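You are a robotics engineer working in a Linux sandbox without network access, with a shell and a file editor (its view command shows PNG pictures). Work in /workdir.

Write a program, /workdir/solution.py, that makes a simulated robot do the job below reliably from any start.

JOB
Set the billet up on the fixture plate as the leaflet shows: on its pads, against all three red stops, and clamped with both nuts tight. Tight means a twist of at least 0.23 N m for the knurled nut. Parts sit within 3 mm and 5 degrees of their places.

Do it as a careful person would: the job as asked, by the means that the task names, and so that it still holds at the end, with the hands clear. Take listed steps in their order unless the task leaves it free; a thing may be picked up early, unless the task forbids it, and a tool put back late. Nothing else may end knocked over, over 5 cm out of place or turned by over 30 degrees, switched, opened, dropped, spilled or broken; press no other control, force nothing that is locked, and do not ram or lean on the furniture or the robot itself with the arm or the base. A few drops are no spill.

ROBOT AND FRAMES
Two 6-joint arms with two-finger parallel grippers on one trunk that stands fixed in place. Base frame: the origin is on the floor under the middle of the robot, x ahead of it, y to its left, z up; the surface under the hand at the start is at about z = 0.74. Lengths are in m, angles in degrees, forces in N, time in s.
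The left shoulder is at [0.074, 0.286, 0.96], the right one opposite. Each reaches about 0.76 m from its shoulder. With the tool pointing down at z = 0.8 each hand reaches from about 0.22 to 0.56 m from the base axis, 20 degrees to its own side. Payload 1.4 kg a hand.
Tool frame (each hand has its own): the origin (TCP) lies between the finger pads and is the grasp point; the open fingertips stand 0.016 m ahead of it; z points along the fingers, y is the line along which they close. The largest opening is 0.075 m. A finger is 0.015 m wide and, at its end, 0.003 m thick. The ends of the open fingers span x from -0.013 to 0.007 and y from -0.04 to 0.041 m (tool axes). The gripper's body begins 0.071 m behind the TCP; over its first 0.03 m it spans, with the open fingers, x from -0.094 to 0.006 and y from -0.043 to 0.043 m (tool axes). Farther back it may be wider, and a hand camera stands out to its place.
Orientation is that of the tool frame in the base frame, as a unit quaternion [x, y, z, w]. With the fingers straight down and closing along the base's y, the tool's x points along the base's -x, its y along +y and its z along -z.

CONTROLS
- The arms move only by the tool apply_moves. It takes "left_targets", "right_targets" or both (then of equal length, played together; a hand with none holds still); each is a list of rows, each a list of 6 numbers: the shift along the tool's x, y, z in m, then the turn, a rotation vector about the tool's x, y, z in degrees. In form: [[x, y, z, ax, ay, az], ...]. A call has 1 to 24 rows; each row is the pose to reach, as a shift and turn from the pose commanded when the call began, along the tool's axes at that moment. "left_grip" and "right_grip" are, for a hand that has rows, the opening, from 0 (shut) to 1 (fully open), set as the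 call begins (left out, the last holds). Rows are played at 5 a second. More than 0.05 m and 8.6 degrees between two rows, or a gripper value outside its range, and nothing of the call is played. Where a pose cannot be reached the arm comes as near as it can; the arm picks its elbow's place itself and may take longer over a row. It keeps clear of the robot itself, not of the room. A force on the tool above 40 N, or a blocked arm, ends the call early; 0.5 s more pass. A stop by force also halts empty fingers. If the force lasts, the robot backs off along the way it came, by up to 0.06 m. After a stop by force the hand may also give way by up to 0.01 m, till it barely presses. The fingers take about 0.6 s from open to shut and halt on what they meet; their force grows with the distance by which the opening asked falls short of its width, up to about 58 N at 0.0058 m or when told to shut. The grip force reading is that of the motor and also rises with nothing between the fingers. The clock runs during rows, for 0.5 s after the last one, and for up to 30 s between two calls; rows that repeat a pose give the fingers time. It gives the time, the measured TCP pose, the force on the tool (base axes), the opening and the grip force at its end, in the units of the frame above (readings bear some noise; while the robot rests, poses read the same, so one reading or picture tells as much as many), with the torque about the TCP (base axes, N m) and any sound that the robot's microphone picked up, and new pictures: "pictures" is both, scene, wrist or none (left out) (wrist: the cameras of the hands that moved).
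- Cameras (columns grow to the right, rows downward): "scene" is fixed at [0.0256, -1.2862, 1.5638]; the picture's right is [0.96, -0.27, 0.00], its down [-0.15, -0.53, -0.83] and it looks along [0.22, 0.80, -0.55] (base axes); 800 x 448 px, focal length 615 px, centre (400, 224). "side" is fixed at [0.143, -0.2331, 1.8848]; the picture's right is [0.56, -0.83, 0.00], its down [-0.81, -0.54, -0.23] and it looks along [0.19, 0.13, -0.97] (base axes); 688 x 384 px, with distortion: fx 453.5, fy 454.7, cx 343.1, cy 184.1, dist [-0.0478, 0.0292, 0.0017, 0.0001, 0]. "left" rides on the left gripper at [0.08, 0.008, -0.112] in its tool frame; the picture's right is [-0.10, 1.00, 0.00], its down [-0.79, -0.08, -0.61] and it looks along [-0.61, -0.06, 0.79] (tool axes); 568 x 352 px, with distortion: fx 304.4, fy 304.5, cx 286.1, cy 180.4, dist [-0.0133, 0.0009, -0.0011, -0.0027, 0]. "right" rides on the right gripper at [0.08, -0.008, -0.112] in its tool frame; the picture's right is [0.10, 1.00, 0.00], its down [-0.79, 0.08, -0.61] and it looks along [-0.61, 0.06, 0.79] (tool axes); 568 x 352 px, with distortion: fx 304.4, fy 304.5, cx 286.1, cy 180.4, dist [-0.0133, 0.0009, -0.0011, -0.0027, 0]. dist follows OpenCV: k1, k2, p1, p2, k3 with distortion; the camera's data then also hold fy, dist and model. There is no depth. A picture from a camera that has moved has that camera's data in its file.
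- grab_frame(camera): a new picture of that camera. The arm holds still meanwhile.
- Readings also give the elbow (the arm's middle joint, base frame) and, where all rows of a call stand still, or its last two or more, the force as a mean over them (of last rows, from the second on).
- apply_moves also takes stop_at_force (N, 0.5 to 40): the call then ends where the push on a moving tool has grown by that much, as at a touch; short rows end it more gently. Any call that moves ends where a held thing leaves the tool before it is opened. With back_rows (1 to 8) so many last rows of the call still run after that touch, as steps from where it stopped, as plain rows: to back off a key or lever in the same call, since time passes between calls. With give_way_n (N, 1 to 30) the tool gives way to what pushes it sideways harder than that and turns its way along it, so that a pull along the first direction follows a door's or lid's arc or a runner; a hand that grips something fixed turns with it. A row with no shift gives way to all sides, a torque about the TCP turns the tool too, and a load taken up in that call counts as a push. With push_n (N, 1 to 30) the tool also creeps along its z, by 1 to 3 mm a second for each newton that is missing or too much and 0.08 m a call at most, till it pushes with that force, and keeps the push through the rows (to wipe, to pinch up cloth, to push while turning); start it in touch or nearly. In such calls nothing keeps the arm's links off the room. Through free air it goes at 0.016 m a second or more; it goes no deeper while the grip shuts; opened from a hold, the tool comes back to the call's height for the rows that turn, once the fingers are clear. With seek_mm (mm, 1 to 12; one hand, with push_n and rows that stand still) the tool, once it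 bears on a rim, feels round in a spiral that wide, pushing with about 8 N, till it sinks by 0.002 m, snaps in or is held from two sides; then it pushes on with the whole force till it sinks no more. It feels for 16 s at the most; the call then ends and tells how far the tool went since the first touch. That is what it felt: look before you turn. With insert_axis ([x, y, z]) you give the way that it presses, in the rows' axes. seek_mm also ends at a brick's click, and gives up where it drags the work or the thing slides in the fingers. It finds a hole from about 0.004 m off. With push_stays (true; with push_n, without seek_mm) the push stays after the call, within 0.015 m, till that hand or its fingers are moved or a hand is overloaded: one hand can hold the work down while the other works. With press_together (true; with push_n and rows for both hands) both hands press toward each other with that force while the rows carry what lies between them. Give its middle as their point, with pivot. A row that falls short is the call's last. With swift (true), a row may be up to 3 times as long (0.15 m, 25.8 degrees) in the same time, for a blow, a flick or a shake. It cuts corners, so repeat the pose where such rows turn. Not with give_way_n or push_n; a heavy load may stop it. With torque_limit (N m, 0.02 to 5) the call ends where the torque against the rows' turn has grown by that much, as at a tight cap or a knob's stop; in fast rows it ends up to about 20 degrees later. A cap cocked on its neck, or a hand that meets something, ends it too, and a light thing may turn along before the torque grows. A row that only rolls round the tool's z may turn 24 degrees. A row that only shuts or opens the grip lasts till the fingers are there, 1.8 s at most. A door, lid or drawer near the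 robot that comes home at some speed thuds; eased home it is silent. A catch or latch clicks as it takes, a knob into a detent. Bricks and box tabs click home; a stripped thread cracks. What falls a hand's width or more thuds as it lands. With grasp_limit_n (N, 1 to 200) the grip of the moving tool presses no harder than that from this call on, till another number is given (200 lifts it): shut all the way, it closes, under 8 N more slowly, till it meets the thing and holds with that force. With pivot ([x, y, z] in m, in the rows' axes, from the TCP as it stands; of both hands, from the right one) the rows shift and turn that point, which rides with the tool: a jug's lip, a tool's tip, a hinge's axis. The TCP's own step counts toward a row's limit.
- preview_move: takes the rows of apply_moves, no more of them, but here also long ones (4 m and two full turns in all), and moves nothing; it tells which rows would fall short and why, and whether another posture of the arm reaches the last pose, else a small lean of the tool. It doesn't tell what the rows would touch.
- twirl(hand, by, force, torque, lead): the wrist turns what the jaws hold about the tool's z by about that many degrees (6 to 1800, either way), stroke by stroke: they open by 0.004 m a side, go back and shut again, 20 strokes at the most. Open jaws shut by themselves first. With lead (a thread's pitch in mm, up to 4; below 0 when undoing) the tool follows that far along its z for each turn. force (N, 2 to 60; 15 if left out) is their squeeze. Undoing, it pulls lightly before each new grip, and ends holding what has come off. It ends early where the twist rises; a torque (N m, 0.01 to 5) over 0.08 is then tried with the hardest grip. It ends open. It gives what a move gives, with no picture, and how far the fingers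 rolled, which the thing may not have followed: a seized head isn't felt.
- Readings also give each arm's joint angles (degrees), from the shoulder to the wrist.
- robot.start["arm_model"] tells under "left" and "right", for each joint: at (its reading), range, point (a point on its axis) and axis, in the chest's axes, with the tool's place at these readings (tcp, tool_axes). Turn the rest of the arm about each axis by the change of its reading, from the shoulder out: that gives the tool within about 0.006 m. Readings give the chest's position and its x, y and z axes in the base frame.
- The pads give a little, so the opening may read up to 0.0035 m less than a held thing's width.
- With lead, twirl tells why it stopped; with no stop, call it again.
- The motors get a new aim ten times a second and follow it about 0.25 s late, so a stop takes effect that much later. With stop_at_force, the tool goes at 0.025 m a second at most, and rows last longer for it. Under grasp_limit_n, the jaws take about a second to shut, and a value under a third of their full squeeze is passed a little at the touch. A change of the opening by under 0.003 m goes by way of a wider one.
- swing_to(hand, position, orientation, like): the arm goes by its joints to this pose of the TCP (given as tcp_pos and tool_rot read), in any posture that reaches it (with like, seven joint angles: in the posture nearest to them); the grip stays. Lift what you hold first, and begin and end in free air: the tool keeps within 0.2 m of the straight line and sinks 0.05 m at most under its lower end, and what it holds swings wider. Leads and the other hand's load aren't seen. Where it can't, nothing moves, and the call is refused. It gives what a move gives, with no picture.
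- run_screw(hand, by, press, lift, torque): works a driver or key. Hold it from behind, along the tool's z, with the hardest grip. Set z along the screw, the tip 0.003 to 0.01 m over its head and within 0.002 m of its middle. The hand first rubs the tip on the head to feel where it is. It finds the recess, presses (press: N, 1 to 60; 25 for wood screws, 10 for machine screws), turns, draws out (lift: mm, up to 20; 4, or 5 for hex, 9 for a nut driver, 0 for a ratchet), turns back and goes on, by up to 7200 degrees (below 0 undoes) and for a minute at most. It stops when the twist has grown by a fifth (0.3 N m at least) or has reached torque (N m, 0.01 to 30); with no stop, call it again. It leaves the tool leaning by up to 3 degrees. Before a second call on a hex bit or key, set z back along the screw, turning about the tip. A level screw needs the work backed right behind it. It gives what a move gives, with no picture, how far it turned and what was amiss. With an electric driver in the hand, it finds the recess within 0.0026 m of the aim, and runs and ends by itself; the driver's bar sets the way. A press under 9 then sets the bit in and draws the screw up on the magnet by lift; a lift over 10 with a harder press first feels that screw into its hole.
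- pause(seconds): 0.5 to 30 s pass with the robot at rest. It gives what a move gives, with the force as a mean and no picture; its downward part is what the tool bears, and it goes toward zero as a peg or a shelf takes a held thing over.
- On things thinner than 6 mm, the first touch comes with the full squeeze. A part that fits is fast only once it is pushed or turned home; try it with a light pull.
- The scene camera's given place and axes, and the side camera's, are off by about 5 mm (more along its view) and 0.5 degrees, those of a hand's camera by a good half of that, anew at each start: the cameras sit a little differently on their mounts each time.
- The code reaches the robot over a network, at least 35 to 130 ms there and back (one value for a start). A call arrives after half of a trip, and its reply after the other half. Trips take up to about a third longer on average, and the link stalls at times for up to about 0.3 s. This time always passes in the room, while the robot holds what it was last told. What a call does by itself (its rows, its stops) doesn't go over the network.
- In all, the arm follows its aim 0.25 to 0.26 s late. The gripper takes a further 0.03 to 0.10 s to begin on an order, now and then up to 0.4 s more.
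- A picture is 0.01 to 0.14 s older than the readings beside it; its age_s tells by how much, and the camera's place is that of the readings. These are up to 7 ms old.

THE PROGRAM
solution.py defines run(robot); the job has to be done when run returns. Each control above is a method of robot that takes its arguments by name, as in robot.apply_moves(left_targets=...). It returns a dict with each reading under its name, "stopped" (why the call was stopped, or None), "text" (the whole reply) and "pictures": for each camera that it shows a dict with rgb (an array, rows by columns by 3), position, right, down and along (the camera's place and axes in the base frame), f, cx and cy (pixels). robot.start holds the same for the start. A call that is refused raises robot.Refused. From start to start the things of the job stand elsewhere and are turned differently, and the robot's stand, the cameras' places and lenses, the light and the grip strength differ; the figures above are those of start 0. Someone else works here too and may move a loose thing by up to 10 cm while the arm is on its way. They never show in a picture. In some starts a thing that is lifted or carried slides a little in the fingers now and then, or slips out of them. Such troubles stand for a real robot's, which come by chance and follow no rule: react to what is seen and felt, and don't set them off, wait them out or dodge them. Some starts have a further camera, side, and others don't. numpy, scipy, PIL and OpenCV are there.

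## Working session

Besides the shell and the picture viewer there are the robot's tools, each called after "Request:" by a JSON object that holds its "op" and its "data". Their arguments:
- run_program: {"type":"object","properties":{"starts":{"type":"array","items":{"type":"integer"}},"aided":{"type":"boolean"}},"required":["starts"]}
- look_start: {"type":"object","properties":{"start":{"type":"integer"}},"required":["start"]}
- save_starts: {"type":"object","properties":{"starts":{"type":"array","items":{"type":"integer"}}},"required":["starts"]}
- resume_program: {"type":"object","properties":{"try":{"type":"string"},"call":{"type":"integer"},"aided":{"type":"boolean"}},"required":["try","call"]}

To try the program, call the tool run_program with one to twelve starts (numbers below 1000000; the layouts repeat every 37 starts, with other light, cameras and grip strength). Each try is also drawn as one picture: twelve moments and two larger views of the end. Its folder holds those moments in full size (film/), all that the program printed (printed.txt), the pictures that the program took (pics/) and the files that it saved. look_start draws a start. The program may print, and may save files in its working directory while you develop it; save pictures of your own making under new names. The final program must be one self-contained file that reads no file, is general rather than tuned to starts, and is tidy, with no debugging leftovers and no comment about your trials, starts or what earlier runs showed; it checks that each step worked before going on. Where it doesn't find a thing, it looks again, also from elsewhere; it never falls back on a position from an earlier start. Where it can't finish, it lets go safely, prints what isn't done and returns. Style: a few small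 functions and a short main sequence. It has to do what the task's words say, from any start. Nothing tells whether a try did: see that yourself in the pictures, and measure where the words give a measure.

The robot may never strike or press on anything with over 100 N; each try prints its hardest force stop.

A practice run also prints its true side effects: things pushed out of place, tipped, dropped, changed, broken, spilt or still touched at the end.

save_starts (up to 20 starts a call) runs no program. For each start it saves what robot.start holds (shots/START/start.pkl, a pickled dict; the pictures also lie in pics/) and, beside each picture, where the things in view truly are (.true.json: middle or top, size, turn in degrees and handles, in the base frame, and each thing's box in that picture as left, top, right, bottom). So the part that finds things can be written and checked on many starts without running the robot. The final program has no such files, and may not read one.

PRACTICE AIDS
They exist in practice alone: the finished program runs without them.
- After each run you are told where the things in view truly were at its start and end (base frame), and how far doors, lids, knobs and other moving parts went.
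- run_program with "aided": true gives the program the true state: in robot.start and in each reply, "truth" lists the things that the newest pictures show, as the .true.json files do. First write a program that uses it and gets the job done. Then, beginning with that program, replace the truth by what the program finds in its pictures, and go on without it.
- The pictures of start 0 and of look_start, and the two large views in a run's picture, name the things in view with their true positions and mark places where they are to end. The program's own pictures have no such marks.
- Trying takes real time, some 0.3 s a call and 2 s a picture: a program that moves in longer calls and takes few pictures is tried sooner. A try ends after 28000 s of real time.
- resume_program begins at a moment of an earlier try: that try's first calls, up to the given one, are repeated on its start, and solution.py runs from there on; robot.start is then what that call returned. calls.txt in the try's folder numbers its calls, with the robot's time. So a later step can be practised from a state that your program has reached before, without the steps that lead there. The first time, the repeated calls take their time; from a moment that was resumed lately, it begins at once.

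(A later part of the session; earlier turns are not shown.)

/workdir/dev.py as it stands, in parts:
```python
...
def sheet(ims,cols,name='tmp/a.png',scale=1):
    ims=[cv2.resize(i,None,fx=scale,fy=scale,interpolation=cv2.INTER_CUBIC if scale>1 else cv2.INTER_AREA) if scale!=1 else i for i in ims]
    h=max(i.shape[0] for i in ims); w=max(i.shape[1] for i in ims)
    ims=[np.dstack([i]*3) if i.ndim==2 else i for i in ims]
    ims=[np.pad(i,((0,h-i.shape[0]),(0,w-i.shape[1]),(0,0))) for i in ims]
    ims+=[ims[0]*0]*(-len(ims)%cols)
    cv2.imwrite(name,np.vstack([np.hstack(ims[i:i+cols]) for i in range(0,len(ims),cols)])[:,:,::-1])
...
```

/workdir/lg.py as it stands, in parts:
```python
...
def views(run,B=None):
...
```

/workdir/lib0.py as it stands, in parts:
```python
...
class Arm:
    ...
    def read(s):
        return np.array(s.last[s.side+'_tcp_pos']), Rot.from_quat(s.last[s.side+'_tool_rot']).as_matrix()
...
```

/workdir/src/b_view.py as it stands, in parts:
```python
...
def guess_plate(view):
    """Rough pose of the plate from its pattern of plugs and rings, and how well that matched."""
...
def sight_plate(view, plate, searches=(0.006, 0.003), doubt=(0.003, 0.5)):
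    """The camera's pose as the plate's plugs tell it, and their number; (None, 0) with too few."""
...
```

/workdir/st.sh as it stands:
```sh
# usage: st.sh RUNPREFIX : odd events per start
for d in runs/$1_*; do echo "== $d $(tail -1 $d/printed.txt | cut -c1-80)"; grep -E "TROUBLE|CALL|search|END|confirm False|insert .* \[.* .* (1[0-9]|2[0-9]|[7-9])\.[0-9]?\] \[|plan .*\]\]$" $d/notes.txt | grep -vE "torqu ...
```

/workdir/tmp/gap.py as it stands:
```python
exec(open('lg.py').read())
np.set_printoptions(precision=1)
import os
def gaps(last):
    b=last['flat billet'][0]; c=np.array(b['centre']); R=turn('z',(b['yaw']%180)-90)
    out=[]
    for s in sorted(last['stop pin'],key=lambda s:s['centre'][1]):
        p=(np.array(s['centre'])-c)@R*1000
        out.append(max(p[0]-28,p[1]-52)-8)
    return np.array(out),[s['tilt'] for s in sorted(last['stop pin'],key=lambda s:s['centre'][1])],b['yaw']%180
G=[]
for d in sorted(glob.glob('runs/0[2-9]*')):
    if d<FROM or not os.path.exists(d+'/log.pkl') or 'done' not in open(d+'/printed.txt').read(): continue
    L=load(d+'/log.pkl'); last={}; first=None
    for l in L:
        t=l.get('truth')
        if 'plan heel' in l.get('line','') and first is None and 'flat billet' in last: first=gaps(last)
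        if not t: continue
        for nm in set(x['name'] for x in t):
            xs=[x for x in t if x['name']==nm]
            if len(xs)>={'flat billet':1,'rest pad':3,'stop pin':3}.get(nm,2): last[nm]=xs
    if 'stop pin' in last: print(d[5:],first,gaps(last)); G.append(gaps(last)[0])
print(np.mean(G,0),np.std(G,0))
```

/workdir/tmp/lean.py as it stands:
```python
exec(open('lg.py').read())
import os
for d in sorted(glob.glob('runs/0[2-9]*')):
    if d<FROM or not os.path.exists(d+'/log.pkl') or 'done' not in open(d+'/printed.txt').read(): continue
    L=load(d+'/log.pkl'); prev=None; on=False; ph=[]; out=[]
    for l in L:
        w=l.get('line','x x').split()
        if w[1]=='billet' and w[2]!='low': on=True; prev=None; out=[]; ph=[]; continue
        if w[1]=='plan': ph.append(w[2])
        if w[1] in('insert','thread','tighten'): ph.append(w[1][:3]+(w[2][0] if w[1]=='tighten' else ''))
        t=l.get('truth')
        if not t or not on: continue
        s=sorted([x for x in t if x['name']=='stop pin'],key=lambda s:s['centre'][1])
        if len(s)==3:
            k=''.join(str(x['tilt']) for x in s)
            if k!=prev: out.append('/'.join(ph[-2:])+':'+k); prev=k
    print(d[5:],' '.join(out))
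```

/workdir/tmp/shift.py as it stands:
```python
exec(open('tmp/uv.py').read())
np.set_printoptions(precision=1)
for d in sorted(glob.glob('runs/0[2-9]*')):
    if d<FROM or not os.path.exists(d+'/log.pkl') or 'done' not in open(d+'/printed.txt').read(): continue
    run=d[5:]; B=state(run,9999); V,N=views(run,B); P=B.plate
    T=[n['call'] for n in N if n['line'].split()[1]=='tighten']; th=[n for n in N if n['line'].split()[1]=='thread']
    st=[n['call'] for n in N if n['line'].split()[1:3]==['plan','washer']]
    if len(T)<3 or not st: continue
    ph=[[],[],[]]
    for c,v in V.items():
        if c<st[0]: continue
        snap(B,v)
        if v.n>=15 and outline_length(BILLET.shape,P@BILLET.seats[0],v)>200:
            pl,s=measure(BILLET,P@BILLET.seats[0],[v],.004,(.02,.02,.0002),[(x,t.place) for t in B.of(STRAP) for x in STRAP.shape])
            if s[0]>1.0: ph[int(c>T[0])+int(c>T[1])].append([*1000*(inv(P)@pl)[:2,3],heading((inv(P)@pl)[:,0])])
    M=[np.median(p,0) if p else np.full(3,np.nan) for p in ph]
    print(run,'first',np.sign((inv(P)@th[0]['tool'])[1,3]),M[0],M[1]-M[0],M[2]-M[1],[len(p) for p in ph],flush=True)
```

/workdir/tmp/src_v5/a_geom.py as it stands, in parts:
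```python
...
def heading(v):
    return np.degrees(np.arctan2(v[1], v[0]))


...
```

```bash
cd /workdir && bash st.sh 042 140 14; cat lg.py; ls runs/042_start2006 runs/042_start2006/pics | head -30
```

```text
== runs/042_start2004 932 1611 220
329 TROUBLE the heel pillar is no longer where it was
336 search 3 [(1.05, array([0.525, 0.183, 0.768]), 1.0)]
345 search 7 [(1.18, array([0.525, 0.183, 0.768]), 1.0)]
407 search all [(1.16, array([0.524, 0.183, 0.768]), 1.0), (0.79, array([0.203, 0.345, 0.769]), 1.0)]
471 plan strap right (-5, 180, -34, True) 11.6 19.5 [[0.34, -0.27, 0.74], [0.0, 0.0, 1.0]]
== runs/042_start2005 820 1500 158
505 TROUBLE the nut is no longer where it was
513 search 3 [(1.91, array([ 0.248, -0.579,  0.75 ]), 1.0), (1.56, array([ 0.35, -0.48,  0.75]), 1.0)]
== runs/042_start2006 129 209 18
129 END Traceback (most recent call last):
== runs/042_start2007 1139 1847 269
95 plan pad left (140, 0, 0, False) 2.9 18.4 [[0.33, 0.31, 0.75], [0.5, 0.87, 0.0]]
100 TROUBLE the pad is no longer where it was
113 search 3 [(1.24, array([0.288, 0.099, 0.753]), 1.0), (1.15, array([0.298, 0.08 , 0.748]), 0.0), (1.05, array([0.489, 0.354, 0.753]), 1.0
113 plan pad right (90, 0, 0, False) 1.3 12.4 [[0.29, -0.19, 0.75], [0.0, 1.0, 0.0]]
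183 TROUBLE the pad is no longer where it was
195 search 3 [(0.98, array([0.337, 0.27 , 0.754]), 1.0)]
200 TROUBLE the pad is no longer where it was
213 search 3 [(0.48, array([0.341, 0.283, 0.754]), -1.0)]
223 search 7 [(0.48, array([0.342, 0.283, 0.754]), -1.0)]
285 search all [(0.53, array([0.342, 0.283, 0.754]), -1.0)]
285 plan pad left (140, 0, 0, False) 2.9 18.4 [[0.33, 0.31, 0.75], [0.5, 0.87, 0.0]]
324 CALL stopped in row 6 (left hand): the held thing left the tool; the commanded pose is now the measured one
326 TROUBLE the left arm was stopped on its way: stopped in row 6 (left hand): the held thing left the tool; the commanded pose is now the m
333 search 3 [(0.61, array([0.321, 0.279, 0.753]), 1.0)]
== runs/042_start2008 1281 2187 403
210 insert 0 0 [0 0] [-2.   1.   8.9] [ 4. -2.  6.]
349 insert 0 0 [0 0] [ 1.8 -1.8  7.8] [ 0. -1.  4.]
353 insert 0 0 [0 0] [0.1 1.1 7.3] [-2.  4.  4.]
361 insert 1 0 [0 0] [-0.6 -1.2  7.5] [ 2. -2.  4.]
369 insert -1 0 [0 0] [0.3 1.4 7.3] [-3.  2.  4.]
378 insert 0 0 [0 0] [ 1.  -1.9  8.7] [ 5. -4.  2.]
397 TROUBLE the heel pillar is no longer where it was
406 search 3 [(0.49, array([0.659, 0.041, 0.768]), 1.0)]
419 search 7 [(0.68, array([ 0.474, -0.012,  0.775]), 0.0)]
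481 search all [(0.61, array([ 0.474, -0.012,  0.775]), 0.0)]
481 plan heel pillar right (-80, -90, 0, False) 2.7 14.6 [[0.33, -0.18, 0.75], [0.87, -0.5, 0.0]]
487 TROUBLE the heel pillar is no longer where it was
497 search 3 [(0.73, array([ 0.455, -0.145,  0.75 ]), 0.0)]
514 search 7 [(0.73, array([ 0.455, -0.145,  0.75 ]), 0.0)]
== runs/042_start2009 855 1501 156
430 TROUBLE the strap is no longer where it was
438 search 3 [(1.52, array([ 0.395, -0.359,  0.746]), 1.0)]
== runs/042_start2010 891 1603 185
127 TROUBLE the pad is no longer where it was
137 search 3 [(1.21, array([0.319, 0.132, 0.754]), 1.0), (0.97, array([0.335, 0.252, 0.748]), 0.0)]
137 plan pad left (-90, -90, 0, False) 0.3 11.1 [[0.28, 0.39, 0.75], [0.87, -0.5, 0.0]]
508 insert 0 0 [0 0] [ 2.1  0.4 12.8] [0. 1. 5.]
== runs/042_start2011 805 1451 151
import sys,time,pickle,glob
for f in sorted(glob.glob('src/[a-w]_*.py'))+['src/x_dev.py']: exec(open(f).read())
from dev import load,sheet,overlay
def note(*a,**k): print(*a)
np.set_printoptions(precision=2,suppress=True,linewidth=220)
def views(run,B=None):
    L=load(f'runs/{run}/log.pkl'); V={}
    for l in L:
        if 'view' in l:
            d=l['view']; rgb=cv2.imdecode(d['png'],1); K=d['lens']; p=d['pose']
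            v=View(dict(rgb=rgb,f=K[0,0],fy=K[1,1],cx=K[0,2],cy=K[1,2],right=p[:3,0],down=p[:3,1],along=p[:3,2],position=p[:3,3]))
            v.tool,v.q,v.opening,v.side,v.truth=d['tool'],d['q'],d['opening'],d['side'],l['truth']; V[l['call']]=v
            if B: v.arm=B.arms[v.side=='left']; v.arm.locate(v)
    return V,[l for l in L if 'line' in l]
def state(run,call):
    ns=sorted(int(f.split('state')[-1][:-4]) for f in glob.glob(f'runs/{run}/state*.pkl'))
    return restore(None,load(f'runs/{run}/state{max([n for n in ns if n<=call],default=ns[0])}.pkl'))
def pics(run,a,b,cols=3,scale=1,name='tmp/a.png'):
    V,N=views(run); ims=[]
    for c,v in V.items():
        if a<=c<=b:
            im=(255*(v.rgb/255)**.8).astype(np.uint8)
            for n in N:
                if n['call']==c and 'place' in n:
                    for u,w in v.project(outline(KINDS[n['kind']].shape,n['place'],v,[])[0][::2]): cv2.circle(im,(round(u),round(w)),0,(0,255,255),-1)
            cv2.putText(im,str(c),(4,16),0,.6,(255,255,0),2); ims.append(im)
    sheet(ims,cols,name,scale)
runs/042_start2006:
calls.txt
film
film.png
log.pkl
notes.txt
pics
printed.txt
solution.py
state129.pkl

runs/042_start2006/pics:
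000_left.json
000_left.png
000_right.json
000_right.png
000_scene.json
000_scene.png
000_side.json
000_side.png
009_right.json
009_right.png
011_right.json
011_right.png
014_right.json
014_right.png
016_right.json
016_right.png
018_right.json
018_right.png
```

```bash
cd /workdir && (echo "FROM='runs/042'"; cat tmp/lean.py) | python - 2>&1 | tail -20; (echo "FROM='runs/042'"; cat tmp/shift.py) | python - 2>&1 | tail -20; (echo "FROM='runs/042'"; cat tmp/gap.py) | python - 2>&1 | tail -20
```

```text
042_start2004 :124 washer/ins:114 thr/tigl:124 thr/tigr:024 tigr/tigr:124
042_start2005 :331 washer/ins:231 thr/tigr:132
042_start2006 
042_start2007 :143 washer/ins:043 washer/ins:033 thr/tigl:043 thr/tigr:033 tigr/tigl:034
042_start2008 :334 thr/tigl:124 thr/tigr:024 tigr/tigl:124
042_start2009 :344 thr/tigl:234
042_start2010 :334 washer/ins:324 thr/tigl:124 thr/tigr:014
042_start2011 :434 thr/tigl:224 thr/tigr:114 tigr/tigr:014
042_start2004 first 1.0 [ 5.   1.1 89.8] [-0.2 -0.  -0.3] [-0.1 -0.2 -0. ] [8, 3, 4]
042_start2005 first 1.0 [ 5.1  0.3 89.4] [ 0.   0.1 -0.1] [-0.3  0.  -0. ] [7, 3, 4]
Traceback (most recent call last):
  File "<stdin>", line 6, in <module>
  File "<string>", line 30, in plate
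IndexError: list index out of range
042_start2004 (array([-0., -0.,  0.]), [1, 2, 4], 90.0) (array([-1., -0.,  0.]), [1, 2, 4], 90.0)
042_start2005 (array([-0., -0.,  0.]), [3, 3, 1], 90.0) (array([-1., -0.,  0.]), [1, 3, 2], 90.0)
042_start2006 None (array([ 52.3, 228.5, 220.2]), [0, 0, 0], 149.0)
042_start2007 (array([-0.3, -0.3, -0.1]), [1, 4, 3], 89.0) (array([-0.3, -0.3, -0.1]), [0, 3, 4], 89.0)
042_start2008 (array([0., 0., 0.]), [3, 3, 4], 90.0) (array([0., 0., 0.]), [1, 2, 4], 90.0)
042_start2009 (array([0., 0., 0.]), [3, 4, 4], 90.0) (array([0., 0., 0.]), [2, 3, 4], 90.0)
042_start2010 (array([ 0.,  0., -1.]), [3, 3, 4], 90.0) (array([-1.,  0., -1.]), [0, 1, 4], 90.0)
042_start2011 (array([-0., -0.,  0.]), [4, 3, 4], 90.0) (array([-1., -0.,  0.]), [0, 1, 4], 90.0)
[ 6.  28.5 27.4] [17.5 75.6 72.9]
```

```bash
cd /workdir && cat > tmp/x.py <<'E'
exec(open('lg.py').read())
V,N=views('042_start2006')
for c,v in V.items():
    g=guess_plate(v); cam,n=sight_plate(v,g[1],(0.008,0.006,0.003),(0.03,6))
    print(c,v.side,round(g[0],2),np.round(g[1][:2,3],3),round(heading(g[1][:,0])),n)
ks=list(V)
sheet([V[k].rgb for k in ks[:14:2]+ks[14:28:3]+ks[28:40]],4,'tmp/a.png',0.7)
E
python - < tmp/x.py
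```

```text
8 right 9.19 [ 0.27 -0.38] -9 0
10 right 14.33 [ 0.39 -0.08] 3 0
12 right 21.16 [0.41 0.31] -24 0
14 right 17.17 [0.38 0.12] 18 0
16 right 39.23 [ 0.42 -0.06] 0 83
18 right 33.36 [ 0.41 -0.08] 0 69
20 right 9.08 [ 0.51 -0.33] -21 0
22 right 0.0 [ 0.16 -0.41] -24 0
24 right 10.42 [ 0.53 -0.31] -24 0
26 right 32.46 [ 0.42 -0.07] 0 60
28 right 25.72 [ 0.43 -0.06] 0 37
30 right 16.86 [0.44 0.24] -24 0
32 right 2.69 [0.66 0.02] 0 0
34 right 0.93 [ 0.63 -0.41] -21 0
37 left 5.56 [0.43 0.25] -21 0
39 left 17.37 [0.63 0.06] 12 0
41 left 14.96 [0.4  0.31] -21 0
43 left 18.39 [0.41 0.3 ] 0 0
45 left 29.39 [ 0.43 -0.04] 6 0
47 left 15.69 [ 0.45 -0.05] 6 0
49 left 5.54 [0.43 0.29] 24 0
51 left 0.0 [ 0.16 -0.41] -24 0
53 left 15.45 [0.66 0.03] 21 0
55 left 16.72 [0.6  0.05] 21 0
57 left 20.94 [ 0.41 -0.03] 6 0
59 left 15.44 [ 0.52 -0.26] -18 0
61 left 16.03 [0.61 0.03] 3 0
63 left 0.0 [ 0.16 -0.41] -24 0
66 right 28.37 [ 0.42 -0.07] 0 59
68 right 38.54 [ 0.42 -0.06] 0 73
70 right 31.47 [ 0.42 -0.07] 0 65
72 right 34.72 [ 0.42 -0.06] 0 78
74 right 29.6 [ 0.42 -0.07] 0 58
76 right 40.81 [ 0.43 -0.06] 0 80
78 right 33.99 [ 0.42 -0.06] 0 59
82 left 28.81 [ 0.42 -0.05] 6 14
84 left 15.79 [ 0.36 -0.41] -15 0
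86 left 26.91 [ 0.42 -0.05] 6 11
88 left 16.42 [ 0.31 -0.4 ] 0 0
90 left 26.97 [ 0.42 -0.05] 6 6
92 left 16.49 [0.57 0.06] 15 0
94 left 28.5 [ 0.41 -0.05] 6 0
97 left 33.56 [ 0.42 -0.05] 6 27
99 left 15.18 [ 0.52 -0.24] 0 0
101 left 25.54 [ 0.42 -0.05] 6 0
103 left 15.21 [ 0.36 -0.41] -15 0
105 left 21.92 [ 0.42 -0.05] 6 13
107 left 15.02 [ 0.53 -0.25] -24 0
109 left 33.19 [ 0.42 -0.04] 6 26
112 left 29.28 [ 0.42 -0.05] 6 14
115 left 13.6 [ 0.42 -0.04] 6 28
118 left 24.01 [ 0.42 -0.05] 6 11
120 left 16.62 [ 0.42 -0.04] 6 0
122 left 28.93 [ 0.42 -0.05] 6 9
124 left 14.52 [ 0.52 -0.24] -18 0
126 left 26.49 [ 0.42 -0.05] 6 0
```

View /workdir/tmp/a.png

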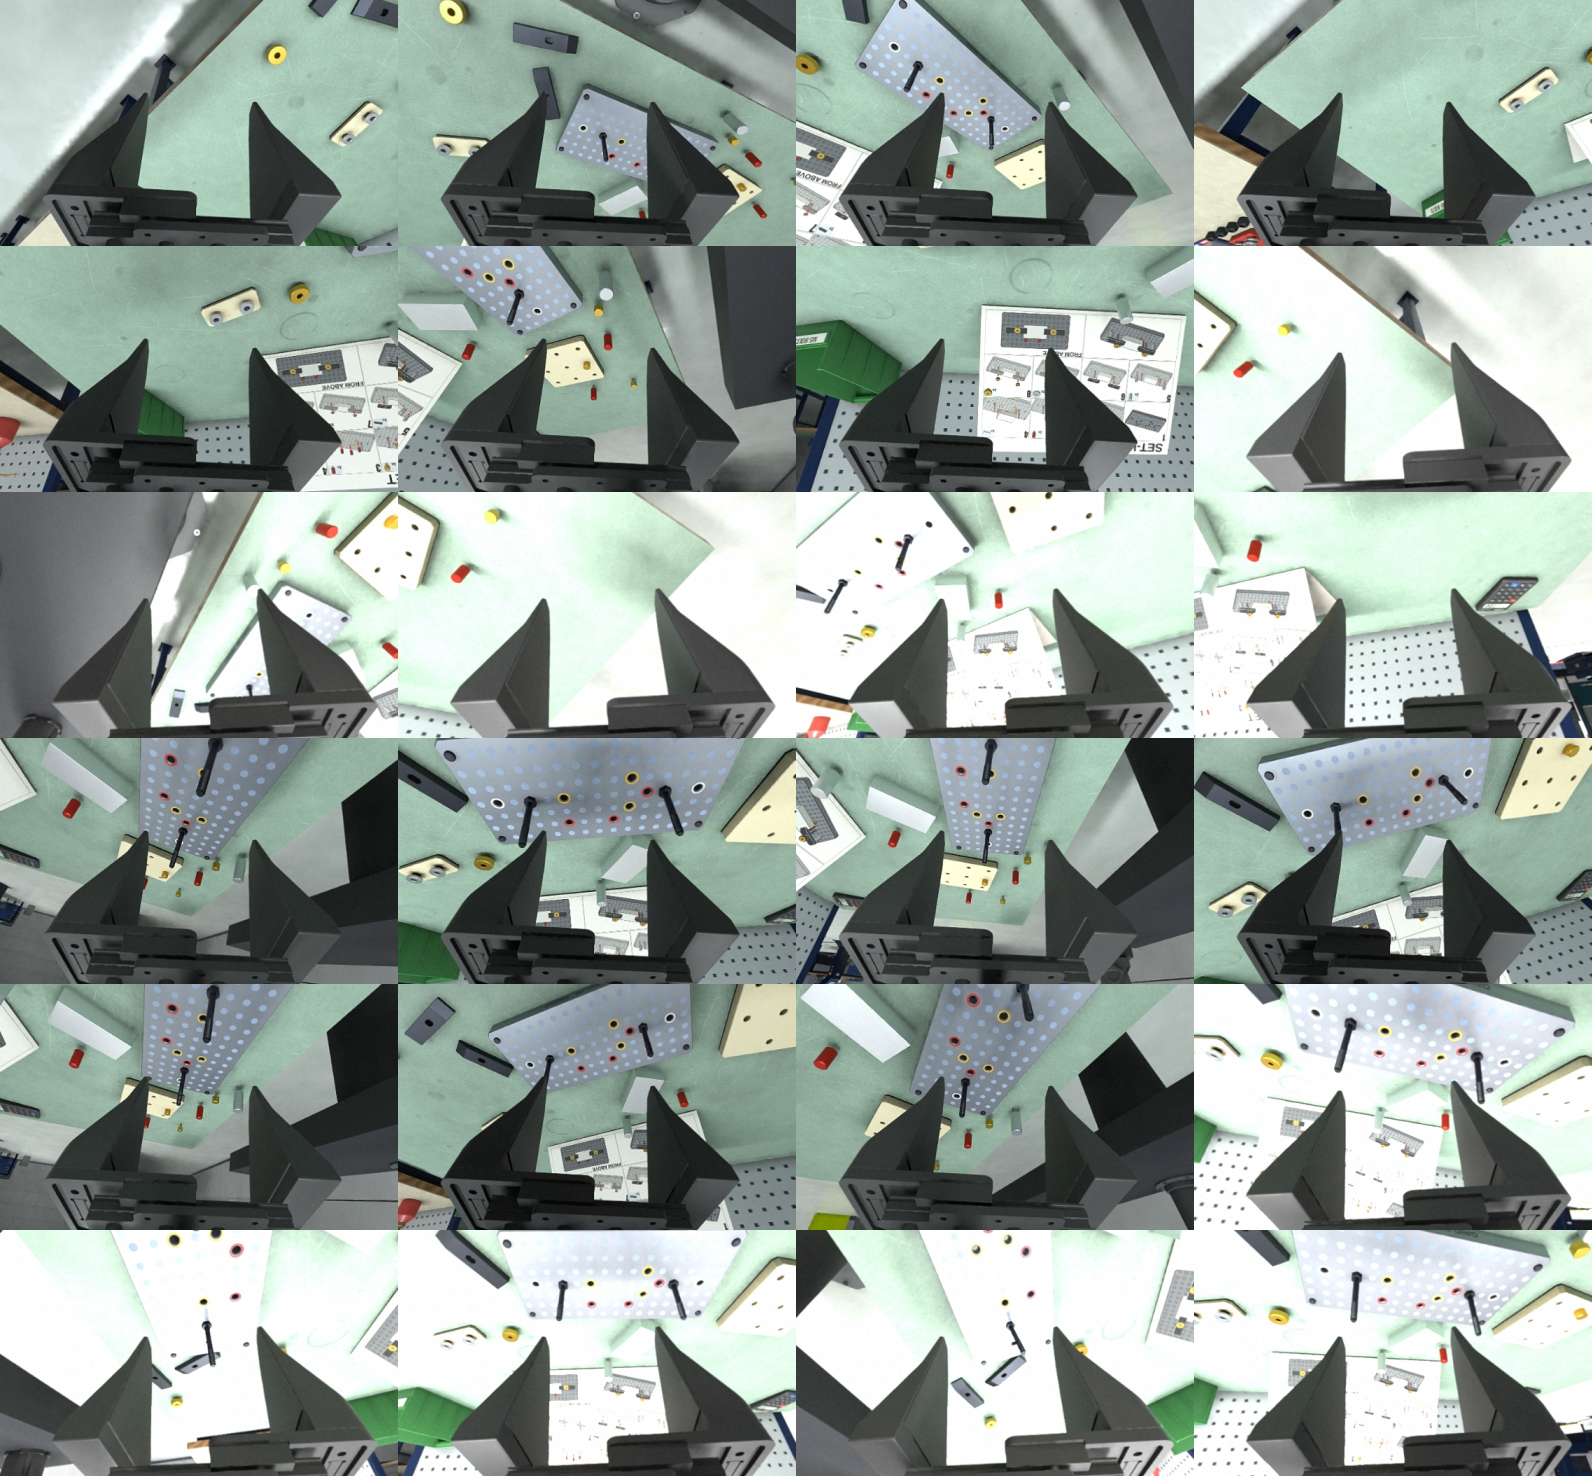

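```bash
cd /workdir && ls shots | wc -l && ls shots | tr '\n' ' ' && cat > tmp/expo.py <<'E'
import glob,cv2,numpy as np,re
rows={}
for d in glob.glob('shots/*')+glob.glob('runs/*_start*'):
    s=int(re.findall(r'(\d+)$',d)[0]); 
    if s in rows: continue
    r=[]
    for side in('left','right'):
        f=glob.glob(f'{d}/pics/000_{side}.png')
        if not f: break
        im=cv2.imread(f[0])[:,:,::-1]
        px=im[10:130,100:460].reshape(-1,3).astype(float)
        r.append((np.percentile(px.mean(1),60),np.mean(px.min(1)>=250),np.mean(px.max(1)>=254)))
    if len(r)==2: rows[s]=r
A=[(v[0],v[1],v[2],s,side) for s,r in rows.items() for v,side in zip(r,'LR')]
A.sort(reverse=True)
print(len(A)); 
for a in A[:22]+A[-10:]: print('%.0f %.2f %.2f %d %s'%a)
print(np.percentile([a[0] for a in A],[1,5,25,50,75,90,95,99]))
E
python - < tmp/expo.py; cat runs/042_start2006/pics/000_left.json
```

```text
37
0 1 10 11 12 13 14 15 16 17 18 19 2 20 21 22 23 24 25 26 27 28 29 3 30 31 32 33 34 35 36 4 5 6 7 8 9 160
238 0.21 0.35 2006 L
183 0.06 0.06 2005 R
182 0.14 0.15 5 R
178 0.00 0.00 120 R
175 0.00 0.00 1004 R
169 0.00 0.00 43 R
167 0.00 0.00 39 R
167 0.00 0.00 33 R
166 0.00 0.02 52 R
166 0.00 0.00 2006 R
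165 0.00 0.00 117 R
162 0.00 0.00 6 R
162 0.00 0.03 1006 R
162 0.00 0.00 2004 R
160 0.00 0.00 49 R
158 0.00 0.00 11 R
157 0.00 0.00 74 R
157 0.00 0.01 1004 L
157 0.00 0.00 5 L
156 0.00 0.00 49 L
155 0.00 0.00 1000 R
155 0.00 0.00 40 R
95 0.00 0.00 18 L
94 0.00 0.00 22 L
94 0.00 0.00 125 L
93 0.00 0.00 31 L
93 0.00 0.00 134 L
92 0.00 0.00 31 R
90 0.00 0.00 64 R
88 0.00 0.00 1007 L
86 0.00 0.00 23 L
80 0.00 0.00 23 R
[ 87.24        94.3        115.33333333 132.5        146.
 157.36666667 166.38333333 182.41      ]
{"position": [0.2339, 0.1241, 1.1077], "right": [0.0997, 0.995, 0.0051], "down": [0.7841, -0.0817, 0.6152], "along": [0.6126, -0.0574, -0.7883], "f": 304.4, "cx": 286.1, "cy": 180.4, "fy": 304.5, "dist": [-0.0133, 0.0009, -0.0011, -0.0027, 0], "model": "radial", "age_s": 0.021}
```

Request:
{"op": "save_starts", "data": {"starts": [3000,3001,3002,3003,3004,3005,3006,3007,3008,3009,3010,3011,3012,3013,3014,3015,3016,3017,3018,3019]}}

```text
shots/3000: start.pkl, pics/000_scene.true.json, pics/000_right.true.json, pics/000_left.true.json, pics/000_side.true.json
shots/3001: start.pkl, pics/000_scene.true.json, pics/000_right.true.json, pics/000_left.true.json, pics/000_side.true.json
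shots/3002: start.pkl, pics/000_scene.true.json, pics/000_right.true.json, pics/000_left.true.json, pics/000_side.true.json
shots/3003: start.pkl, pics/000_scene.true.json, pics/000_right.true.json, pics/000_left.true.json, pics/000_side.true.json
shots/3004: start.pkl, pics/000_scene.true.json, pics/000_right.true.json, pics/000_left.true.json, pics/000_side.true.json
shots/3005: start.pkl, pics/000_scene.true.json, pics/000_right.true.json, pics/000_left.true.json, pics/000_side.true.json
shots/3006: start.pkl, pics/000_scene.true.json, pics/000_right.true.json, pics/000_left.true.json, pics/000_side.true.json
shots/3007: start.pkl, pics/000_scene.true.json, pics/000_right.true.json, pics/000_left.true.json, pics/000_side.true.json
shots/3008: start.pkl, pics/000_scene.true.json, pics/000_right.true.json, pics/000_left.true.json, pics/000_side.true.json
shots/3009: start.pkl, pics/000_scene.true.json, pics/000_right.true.json, pics/000_left.true.json, pics/000_side.true.json
shots/3010: start.pkl, pics/000_scene.true.json, pics/000_right.true.json, pics/000_left.true.json, pics/000_side.true.json
shots/3011: start.pkl, pics/000_scene.true.json, pics/000_right.true.json, pics/000_left.true.json, pics/000_side.true.json
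shots/3012: start.pkl, pics/000_scene.true.json, pics/000_right.true.json, pics/000_left.true.json, pics/000_side.true.json
shots/3013: start.pkl, pics/000_scene.true.json, pics/000_right.true.json, pics/000_left.true.json, pics/000_side.true.json
shots/3014: start.pkl, pics/000_scene.true.json, pics/000_right.true.json, pics/000_left.true.json, pics/000_side.true.json
shots/3015: start.pkl, pics/000_scene.true.json, pics/000_right.true.json, pics/000_left.true.json, pics/000_side.true.json
shots/3016: start.pkl, pics/000_scene.true.json, pics/000_right.true.json, pics/000_left.true.json, pics/000_side.true.json
shots/3017: start.pkl, pics/000_scene.true.json, pics/000_right.true.json, pics/000_left.true.json, pics/000_side.true.json
shots/3018: start.pkl, pics/000_scene.true.json, pics/000_right.true.json, pics/000_left.true.json, pics/000_side.true.json
shots/3019: start.pkl, pics/000_scene.true.json, pics/000_right.true.json, pics/000_left.true.json, pics/000_side.true.json
```

```bash
cd /workdir && cat > tmp/x.py <<'E'
exec(open('lg.py').read())
V,N=views('042_start2006')
sheet([V[k].rgb for k in (82,84,97,99,115,45)],2,'tmp/a.png',1.4)
v=V[82]
print(v.rgb[60,230:300:2].T)
v=V[84]
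print(v.rgb[60,230:300:2].T)
E
python - < tmp/x.py
```

```text
[[ 58 141 163 168 170 178 184 211 214 226 232 235 213 208 211 213 213 214 231 253 253 255 255 238 218 216 213 214 211 215 211 213 212 210 207]
 [ 62 144 169 175 177 187 195 229 240 251 254 253 225 216 218 222 221 220 232 253 252 255 255 241 224 220 222 220 220 221 220 219 218 216 216]
 [ 67 152 176 184 186 196 209 252 252 255 252 254 235 229 227 231 234 225 216 207 192 190 201 216 223 238 232 231 230 232 230 230 229 227 226]]
[[254 254 255 255 255 255 253 253 255 254 252 255 254 255 255 255 254 253 255 255 255 255 255 255 255 252 249 246 242 245 252 254 254 255 253]
 [254 255 255 255 255 255 255 255 255 254 252 255 254 255 255 253 254 253 255 255 255 255 255 255 255 254 255 255 254 253 254 254 254 255 253]
 [254 253 255 255 255 255 255 255 255 254 252 255 254 255 255 253 254 253 255 255 255 255 255 255 255 254 254 255 254 253 254 254 254 255 253]]
```

View /workdir/tmp/a.png

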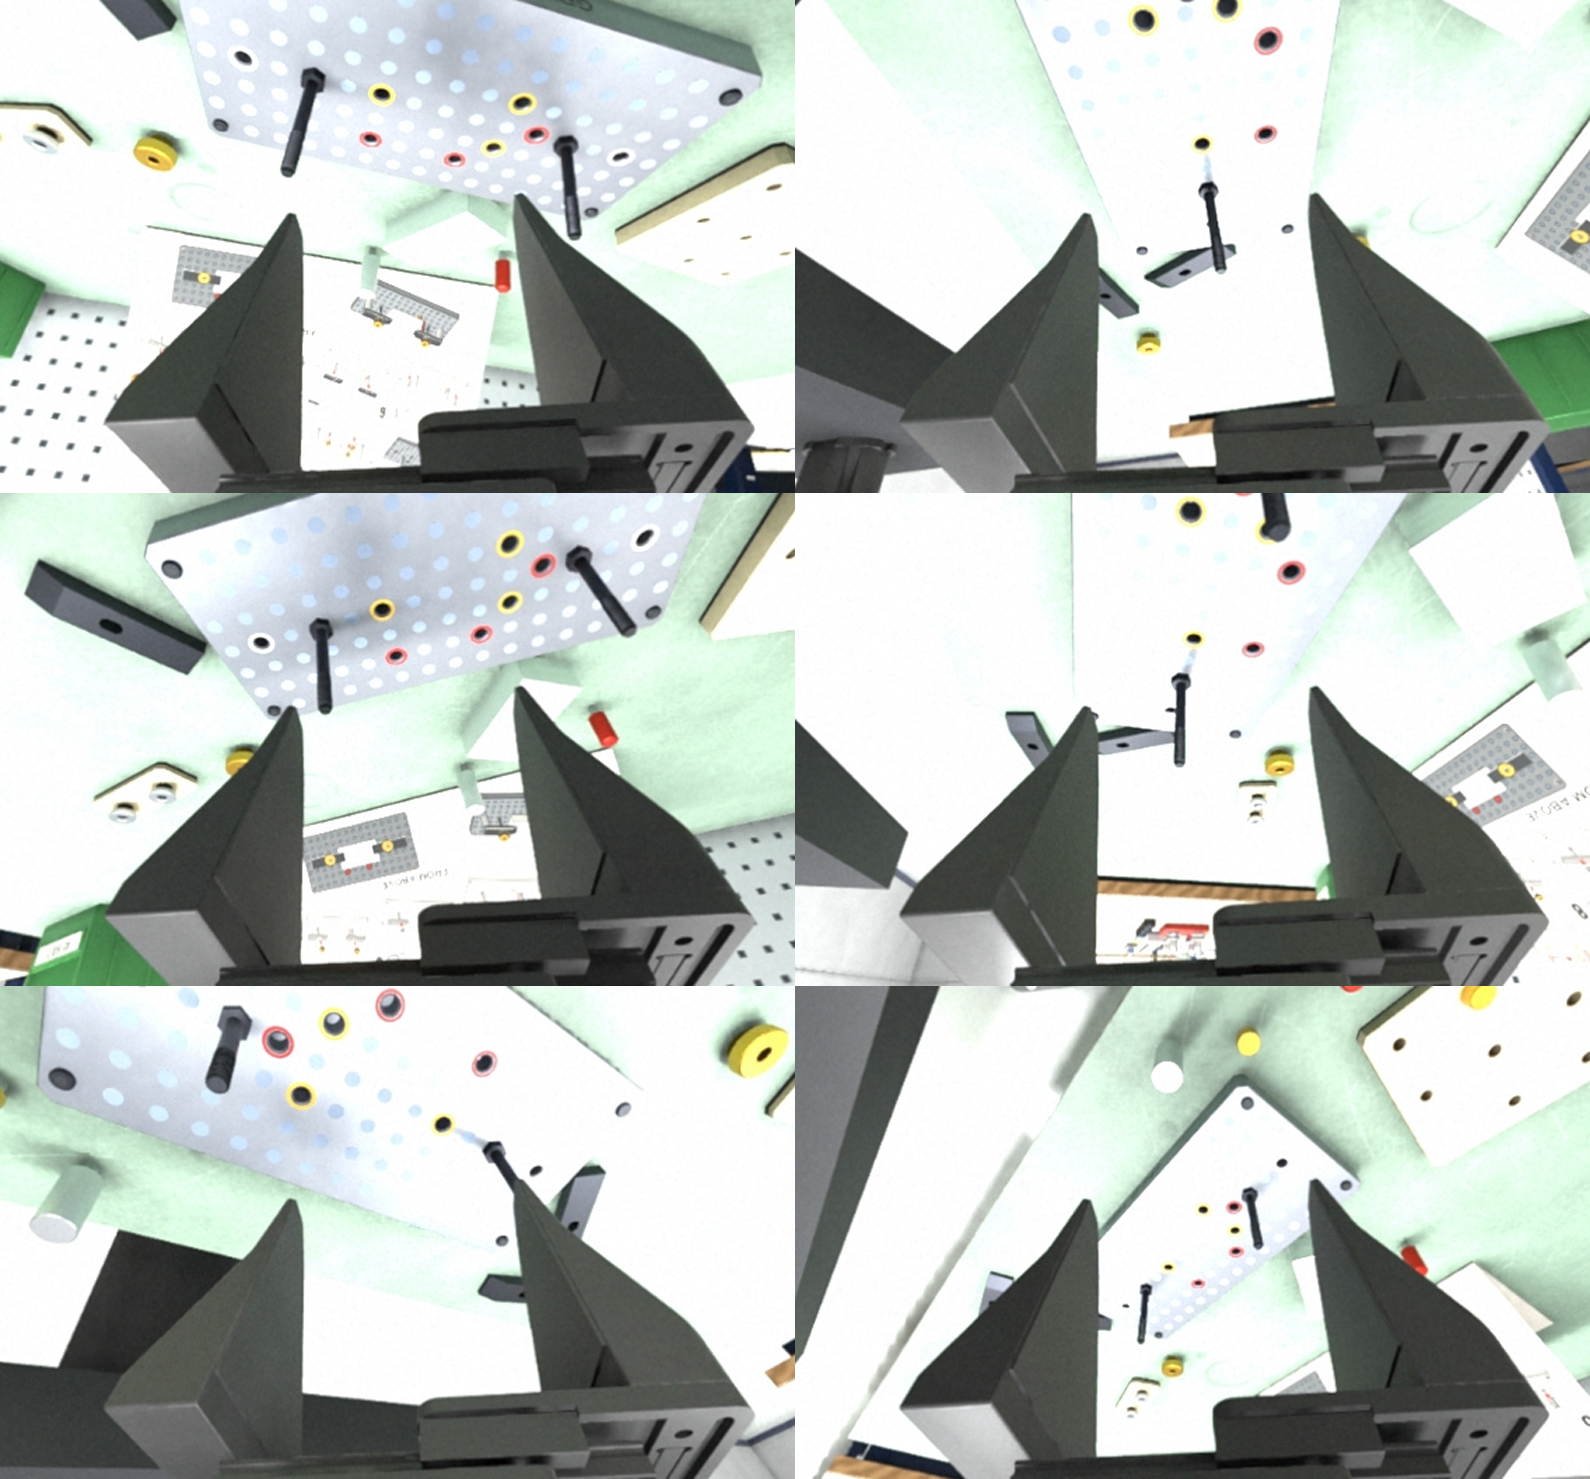

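Request:
{"op": "save_starts", "data": {"starts": [3020,3021,3022,3023,3024,3025,3026,3027,3028,3029,3030,3031,3032,3033,3034,3035,3036,3037,3038,3039]}}

```text
shots/3020: start.pkl, pics/000_scene.true.json, pics/000_right.true.json, pics/000_left.true.json, pics/000_side.true.json
shots/3021: start.pkl, pics/000_scene.true.json, pics/000_right.true.json, pics/000_left.true.json, pics/000_side.true.json
shots/3022: start.pkl, pics/000_scene.true.json, pics/000_right.true.json, pics/000_left.true.json, pics/000_side.true.json
shots/3023: start.pkl, pics/000_scene.true.json, pics/000_right.true.json, pics/000_left.true.json, pics/000_side.true.json
shots/3024: start.pkl, pics/000_scene.true.json, pics/000_right.true.json, pics/000_left.true.json, pics/000_side.true.json
shots/3025: start.pkl, pics/000_scene.true.json, pics/000_right.true.json, pics/000_left.true.json, pics/000_side.true.json
shots/3026: start.pkl, pics/000_scene.true.json, pics/000_right.true.json, pics/000_left.true.json, pics/000_side.true.json
shots/3027: start.pkl, pics/000_scene.true.json, pics/000_right.true.json, pics/000_left.true.json, pics/000_side.true.json
shots/3028: start.pkl, pics/000_scene.true.json, pics/000_right.true.json, pics/000_left.true.json, pics/000_side.true.json
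shots/3029: start.pkl, pics/000_scene.true.json, pics/000_right.true.json, pics/000_left.true.json, pics/000_side.true.json
shots/3030: start.pkl, pics/000_scene.true.json, pics/000_right.true.json, pics/000_left.true.json, pics/000_side.true.json
shots/3031: start.pkl, pics/000_scene.true.json, pics/000_right.true.json, pics/000_left.true.json, pics/000_side.true.json
shots/3032: start.pkl, pics/000_scene.true.json, pics/000_right.true.json, pics/000_left.true.json, pics/000_side.true.json
shots/3033: start.pkl, pics/000_scene.true.json, pics/000_right.true.json, pics/000_left.true.json, pics/000_side.true.json
shots/3034: start.pkl, pics/000_scene.true.json, pics/000_right.true.json, pics/000_left.true.json, pics/000_side.true.json
shots/3035: start.pkl, pics/000_scene.true.json, pics/000_right.true.json, pics/000_left.true.json, pics/000_side.true.json
shots/3036: start.pkl, pics/000_scene.true.json, pics/000_right.true.json, pics/000_left.true.json, pics/000_side.true.json
shots/3037: start.pkl, pics/000_scene.true.json, pics/000_right.true.json, pics/000_left.true.json, pics/000_side.true.json
shots/3038: start.pkl, pics/000_scene.true.json, pics/000_right.true.json, pics/000_left.true.json, pics/000_side.true.json
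shots/3039: start.pkl, pics/000_scene.true.json, pics/000_right.true.json, pics/000_left.true.json, pics/000_side.true.json
```

Request:
{"op": "save_starts", "data": {"starts": [3040,3041,3042,3043,3044,3045,3046,3047,3048,3049,3050,3051,3052,3053,3054,3055,3056,3057,3058,3059]}}

```text
shots/3040: start.pkl, pics/000_scene.true.json, pics/000_right.true.json, pics/000_left.true.json, pics/000_side.true.json
shots/3041: start.pkl, pics/000_scene.true.json, pics/000_right.true.json, pics/000_left.true.json, pics/000_side.true.json
shots/3042: start.pkl, pics/000_scene.true.json, pics/000_right.true.json, pics/000_left.true.json, pics/000_side.true.json
shots/3043: start.pkl, pics/000_scene.true.json, pics/000_right.true.json, pics/000_left.true.json, pics/000_side.true.json
shots/3044: start.pkl, pics/000_scene.true.json, pics/000_right.true.json, pics/000_left.true.json, pics/000_side.true.json
shots/3045: start.pkl, pics/000_scene.true.json, pics/000_right.true.json, pics/000_left.true.json, pics/000_side.true.json
shots/3046: start.pkl, pics/000_scene.true.json, pics/000_right.true.json, pics/000_left.true.json, pics/000_side.true.json
shots/3047: start.pkl, pics/000_scene.true.json, pics/000_right.true.json, pics/000_left.true.json, pics/000_side.true.json
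shots/3048: start.pkl, pics/000_scene.true.json, pics/000_right.true.json, pics/000_left.true.json, pics/000_side.true.json
shots/3049: start.pkl, pics/000_scene.true.json, pics/000_right.true.json, pics/000_left.true.json, pics/000_side.true.json
shots/3050: start.pkl, pics/000_scene.true.json, pics/000_right.true.json, pics/000_left.true.json, pics/000_side.true.json
shots/3051: start.pkl, pics/000_scene.true.json, pics/000_right.true.json, pics/000_left.true.json, pics/000_side.true.json
shots/3052: start.pkl, pics/000_scene.true.json, pics/000_right.true.json, pics/000_left.true.json, pics/000_side.true.json
shots/3053: start.pkl, pics/000_scene.true.json, pics/000_right.true.json, pics/000_left.true.json, pics/000_side.true.json
shots/3054: start.pkl, pics/000_scene.true.json, pics/000_right.true.json, pics/000_left.true.json, pics/000_side.true.json
shots/3055: start.pkl, pics/000_scene.true.json, pics/000_right.true.json, pics/000_left.true.json, pics/000_side.true.json
shots/3056: start.pkl, pics/000_scene.true.json, pics/000_right.true.json, pics/000_left.true.json, pics/000_side.true.json
shots/3057: start.pkl, pics/000_scene.true.json, pics/000_right.true.json, pics/000_left.true.json, pics/000_side.true.json
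shots/3058: start.pkl, pics/000_scene.true.json, pics/000_right.true.json, pics/000_left.true.json, pics/000_side.true.json
shots/3059: start.pkl, pics/000_scene.true.json, pics/000_right.true.json, pics/000_left.true.json, pics/000_side.true.json
```

Request:
{"op": "save_starts", "data": {"starts": [3060,3061,3062,3063,3064,3065,3066,3067,3068,3069,3070,3071,3072,3073,3074,3075,3076,3077,3078,3079]}}

```text
shots/3060: start.pkl, pics/000_scene.true.json, pics/000_right.true.json, pics/000_left.true.json, pics/000_side.true.json
shots/3061: start.pkl, pics/000_scene.true.json, pics/000_right.true.json, pics/000_left.true.json, pics/000_side.true.json
shots/3062: start.pkl, pics/000_scene.true.json, pics/000_right.true.json, pics/000_left.true.json, pics/000_side.true.json
shots/3063: start.pkl, pics/000_scene.true.json, pics/000_right.true.json, pics/000_left.true.json, pics/000_side.true.json
shots/3064: start.pkl, pics/000_scene.true.json, pics/000_right.true.json, pics/000_left.true.json, pics/000_side.true.json
shots/3065: start.pkl, pics/000_scene.true.json, pics/000_right.true.json, pics/000_left.true.json, pics/000_side.true.json
shots/3066: start.pkl, pics/000_scene.true.json, pics/000_right.true.json, pics/000_left.true.json, pics/000_side.true.json
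shots/3067: start.pkl, pics/000_scene.true.json, pics/000_right.true.json, pics/000_left.true.json, pics/000_side.true.json
shots/3068: start.pkl, pics/000_scene.true.json, pics/000_right.true.json, pics/000_left.true.json, pics/000_side.true.json
shots/3069: start.pkl, pics/000_scene.true.json, pics/000_right.true.json, pics/000_left.true.json, pics/000_side.true.json
shots/3070: start.pkl, pics/000_scene.true.json, pics/000_right.true.json, pics/000_left.true.json, pics/000_side.true.json
shots/3071: start.pkl, pics/000_scene.true.json, pics/000_right.true.json, pics/000_left.true.json, pics/000_side.true.json
shots/3072: start.pkl, pics/000_scene.true.json, pics/000_right.true.json, pics/000_left.true.json, pics/000_side.true.json
shots/3073: start.pkl, pics/000_scene.true.json, pics/000_right.true.json, pics/000_left.true.json, pics/000_side.true.json
shots/3074: start.pkl, pics/000_scene.true.json, pics/000_right.true.json, pics/000_left.true.json, pics/000_side.true.json
shots/3075: start.pkl, pics/000_scene.true.json, pics/000_right.true.json, pics/000_left.true.json, pics/000_side.true.json
shots/3076: start.pkl, pics/000_scene.true.json, pics/000_right.true.json, pics/000_left.true.json, pics/000_side.true.json
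shots/3077: start.pkl, pics/000_scene.true.json, pics/000_right.true.json, pics/000_left.true.json, pics/000_side.true.json
shots/3078: start.pkl, pics/000_scene.true.json, pics/000_right.true.json, pics/000_left.true.json, pics/000_side.true.json
shots/3079: start.pkl, pics/000_scene.true.json, pics/000_right.true.json, pics/000_left.true.json, pics/000_side.true.json
```

```bash
cd /workdir; python - < tmp/expo.py
```

```text
320
238 0.21 0.35 2006 L
183 0.06 0.06 2005 R
182 0.14 0.15 5 R
182 0.00 0.00 3046 R
180 0.00 0.00 3010 R
179 0.01 0.03 3029 R
178 0.00 0.00 120 R
178 0.00 0.00 3040 L
177 0.00 0.00 3016 R
175 0.00 0.00 1004 R
175 0.00 0.02 3064 R
173 0.00 0.00 3075 L
172 0.00 0.00 3038 L
171 0.00 0.00 3025 L
169 0.00 0.00 3044 R
169 0.00 0.00 43 R
167 0.00 0.00 39 R
167 0.00 0.00 33 R
166 0.00 0.02 52 R
166 0.00 0.00 2006 R
165 0.00 0.00 117 R
163 0.00 0.00 3058 R
93 0.00 0.00 3020 R
93 0.00 0.00 134 L
92 0.00 0.00 31 R
90 0.00 0.00 3057 L
90 0.00 0.00 64 R
89 0.00 0.00 3020 L
88 0.00 0.00 1007 L
86 0.00 0.00 23 L
80 0.00 0.00 3073 L
80 0.00 0.00 23 R
[ 88.422       97.31666667 116.83333333 132.16666667 145.33333333
 158.36666667 167.4        181.62      ]
```

```bash
cd /workdir && ls runs | tail -3 && bash st.sh 042 170 40 | sed -n '/start2008/,/start2009/p' && grep -c . runs/042_start2008/notes.txt
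```

```text
042_start2009
042_start2010
042_start2011
== runs/042_start2008 1281 2187 403
210 insert 0 0 [0 0] [-2.   1.   8.9] [ 4. -2.  6.]
349 insert 0 0 [0 0] [ 1.8 -1.8  7.8] [ 0. -1.  4.]
353 insert 0 0 [0 0] [0.1 1.1 7.3] [-2.  4.  4.]
361 insert 1 0 [0 0] [-0.6 -1.2  7.5] [ 2. -2.  4.]
369 insert -1 0 [0 0] [0.3 1.4 7.3] [-3.  2.  4.]
378 insert 0 0 [0 0] [ 1.  -1.9  8.7] [ 5. -4.  2.]
397 TROUBLE the heel pillar is no longer where it was
406 search 3 [(0.49, array([0.659, 0.041, 0.768]), 1.0)]
419 search 7 [(0.68, array([ 0.474, -0.012,  0.775]), 0.0)]
481 search all [(0.61, array([ 0.474, -0.012,  0.775]), 0.0)]
481 plan heel pillar right (-80, -90, 0, False) 2.7 14.6 [[0.33, -0.18, 0.75], [0.87, -0.5, 0.0]]
487 TROUBLE the heel pillar is no longer where it was
497 search 3 [(0.73, array([ 0.455, -0.145,  0.75 ]), 0.0)]
514 search 7 [(0.73, array([ 0.455, -0.145,  0.75 ]), 0.0)]
576 search all [(0.5, array([ 0.315, -0.285,  0.762]), 0.0)]
581 TROUBLE the heel pillar is no longer where it was
591 search 3 [(0.47, array([ 0.231, -0.277,  0.75 ]), 0.0)]
604 search 7 [(0.52, array([ 0.231, -0.195,  0.75 ]), 0.0)]
666 search all [(0.44, array([ 0.31 , -0.418,  0.762]), 0.0)]
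671 TROUBLE the heel pillar is no longer where it was
678 search 3 [(0.38, array([ 0.233, -0.418,  0.75 ]), 0.0)]
688 search 7 [(0.38, array([ 0.233, -0.418,  0.75 ]), 0.0)]
750 search all [(0.41, array([0.657, 0.042, 0.769]), 1.0)]
773 insert 0 0 [0 0] [ 5.8 -5.3  9.3] [-2.  2.  8.]
879 insert 0 0 [0 0] [ 1.2  1.2 11.7] [0. 1. 4.]
1075 CALL heard: thud | stopped in row 9 (right hand): the held thing left the tool; the commanded pose is now the measured one
1077 TROUBLE the right arm was stopped on its way: stopped in row 9 (right hand): the held thing left the tool; the commanded pose is now the measured one
1086 search 3 [(1.96, array([ 0.434, -0.332,  0.75 ]), -1.0)]
1086 plan nut right (-135, 0, 0, False) 3.4 17.1 [[0.28, -0.31, 0.75], [0.0, 1.0, 0.0]]
== runs/042_start2009 855 1501 156
331
```

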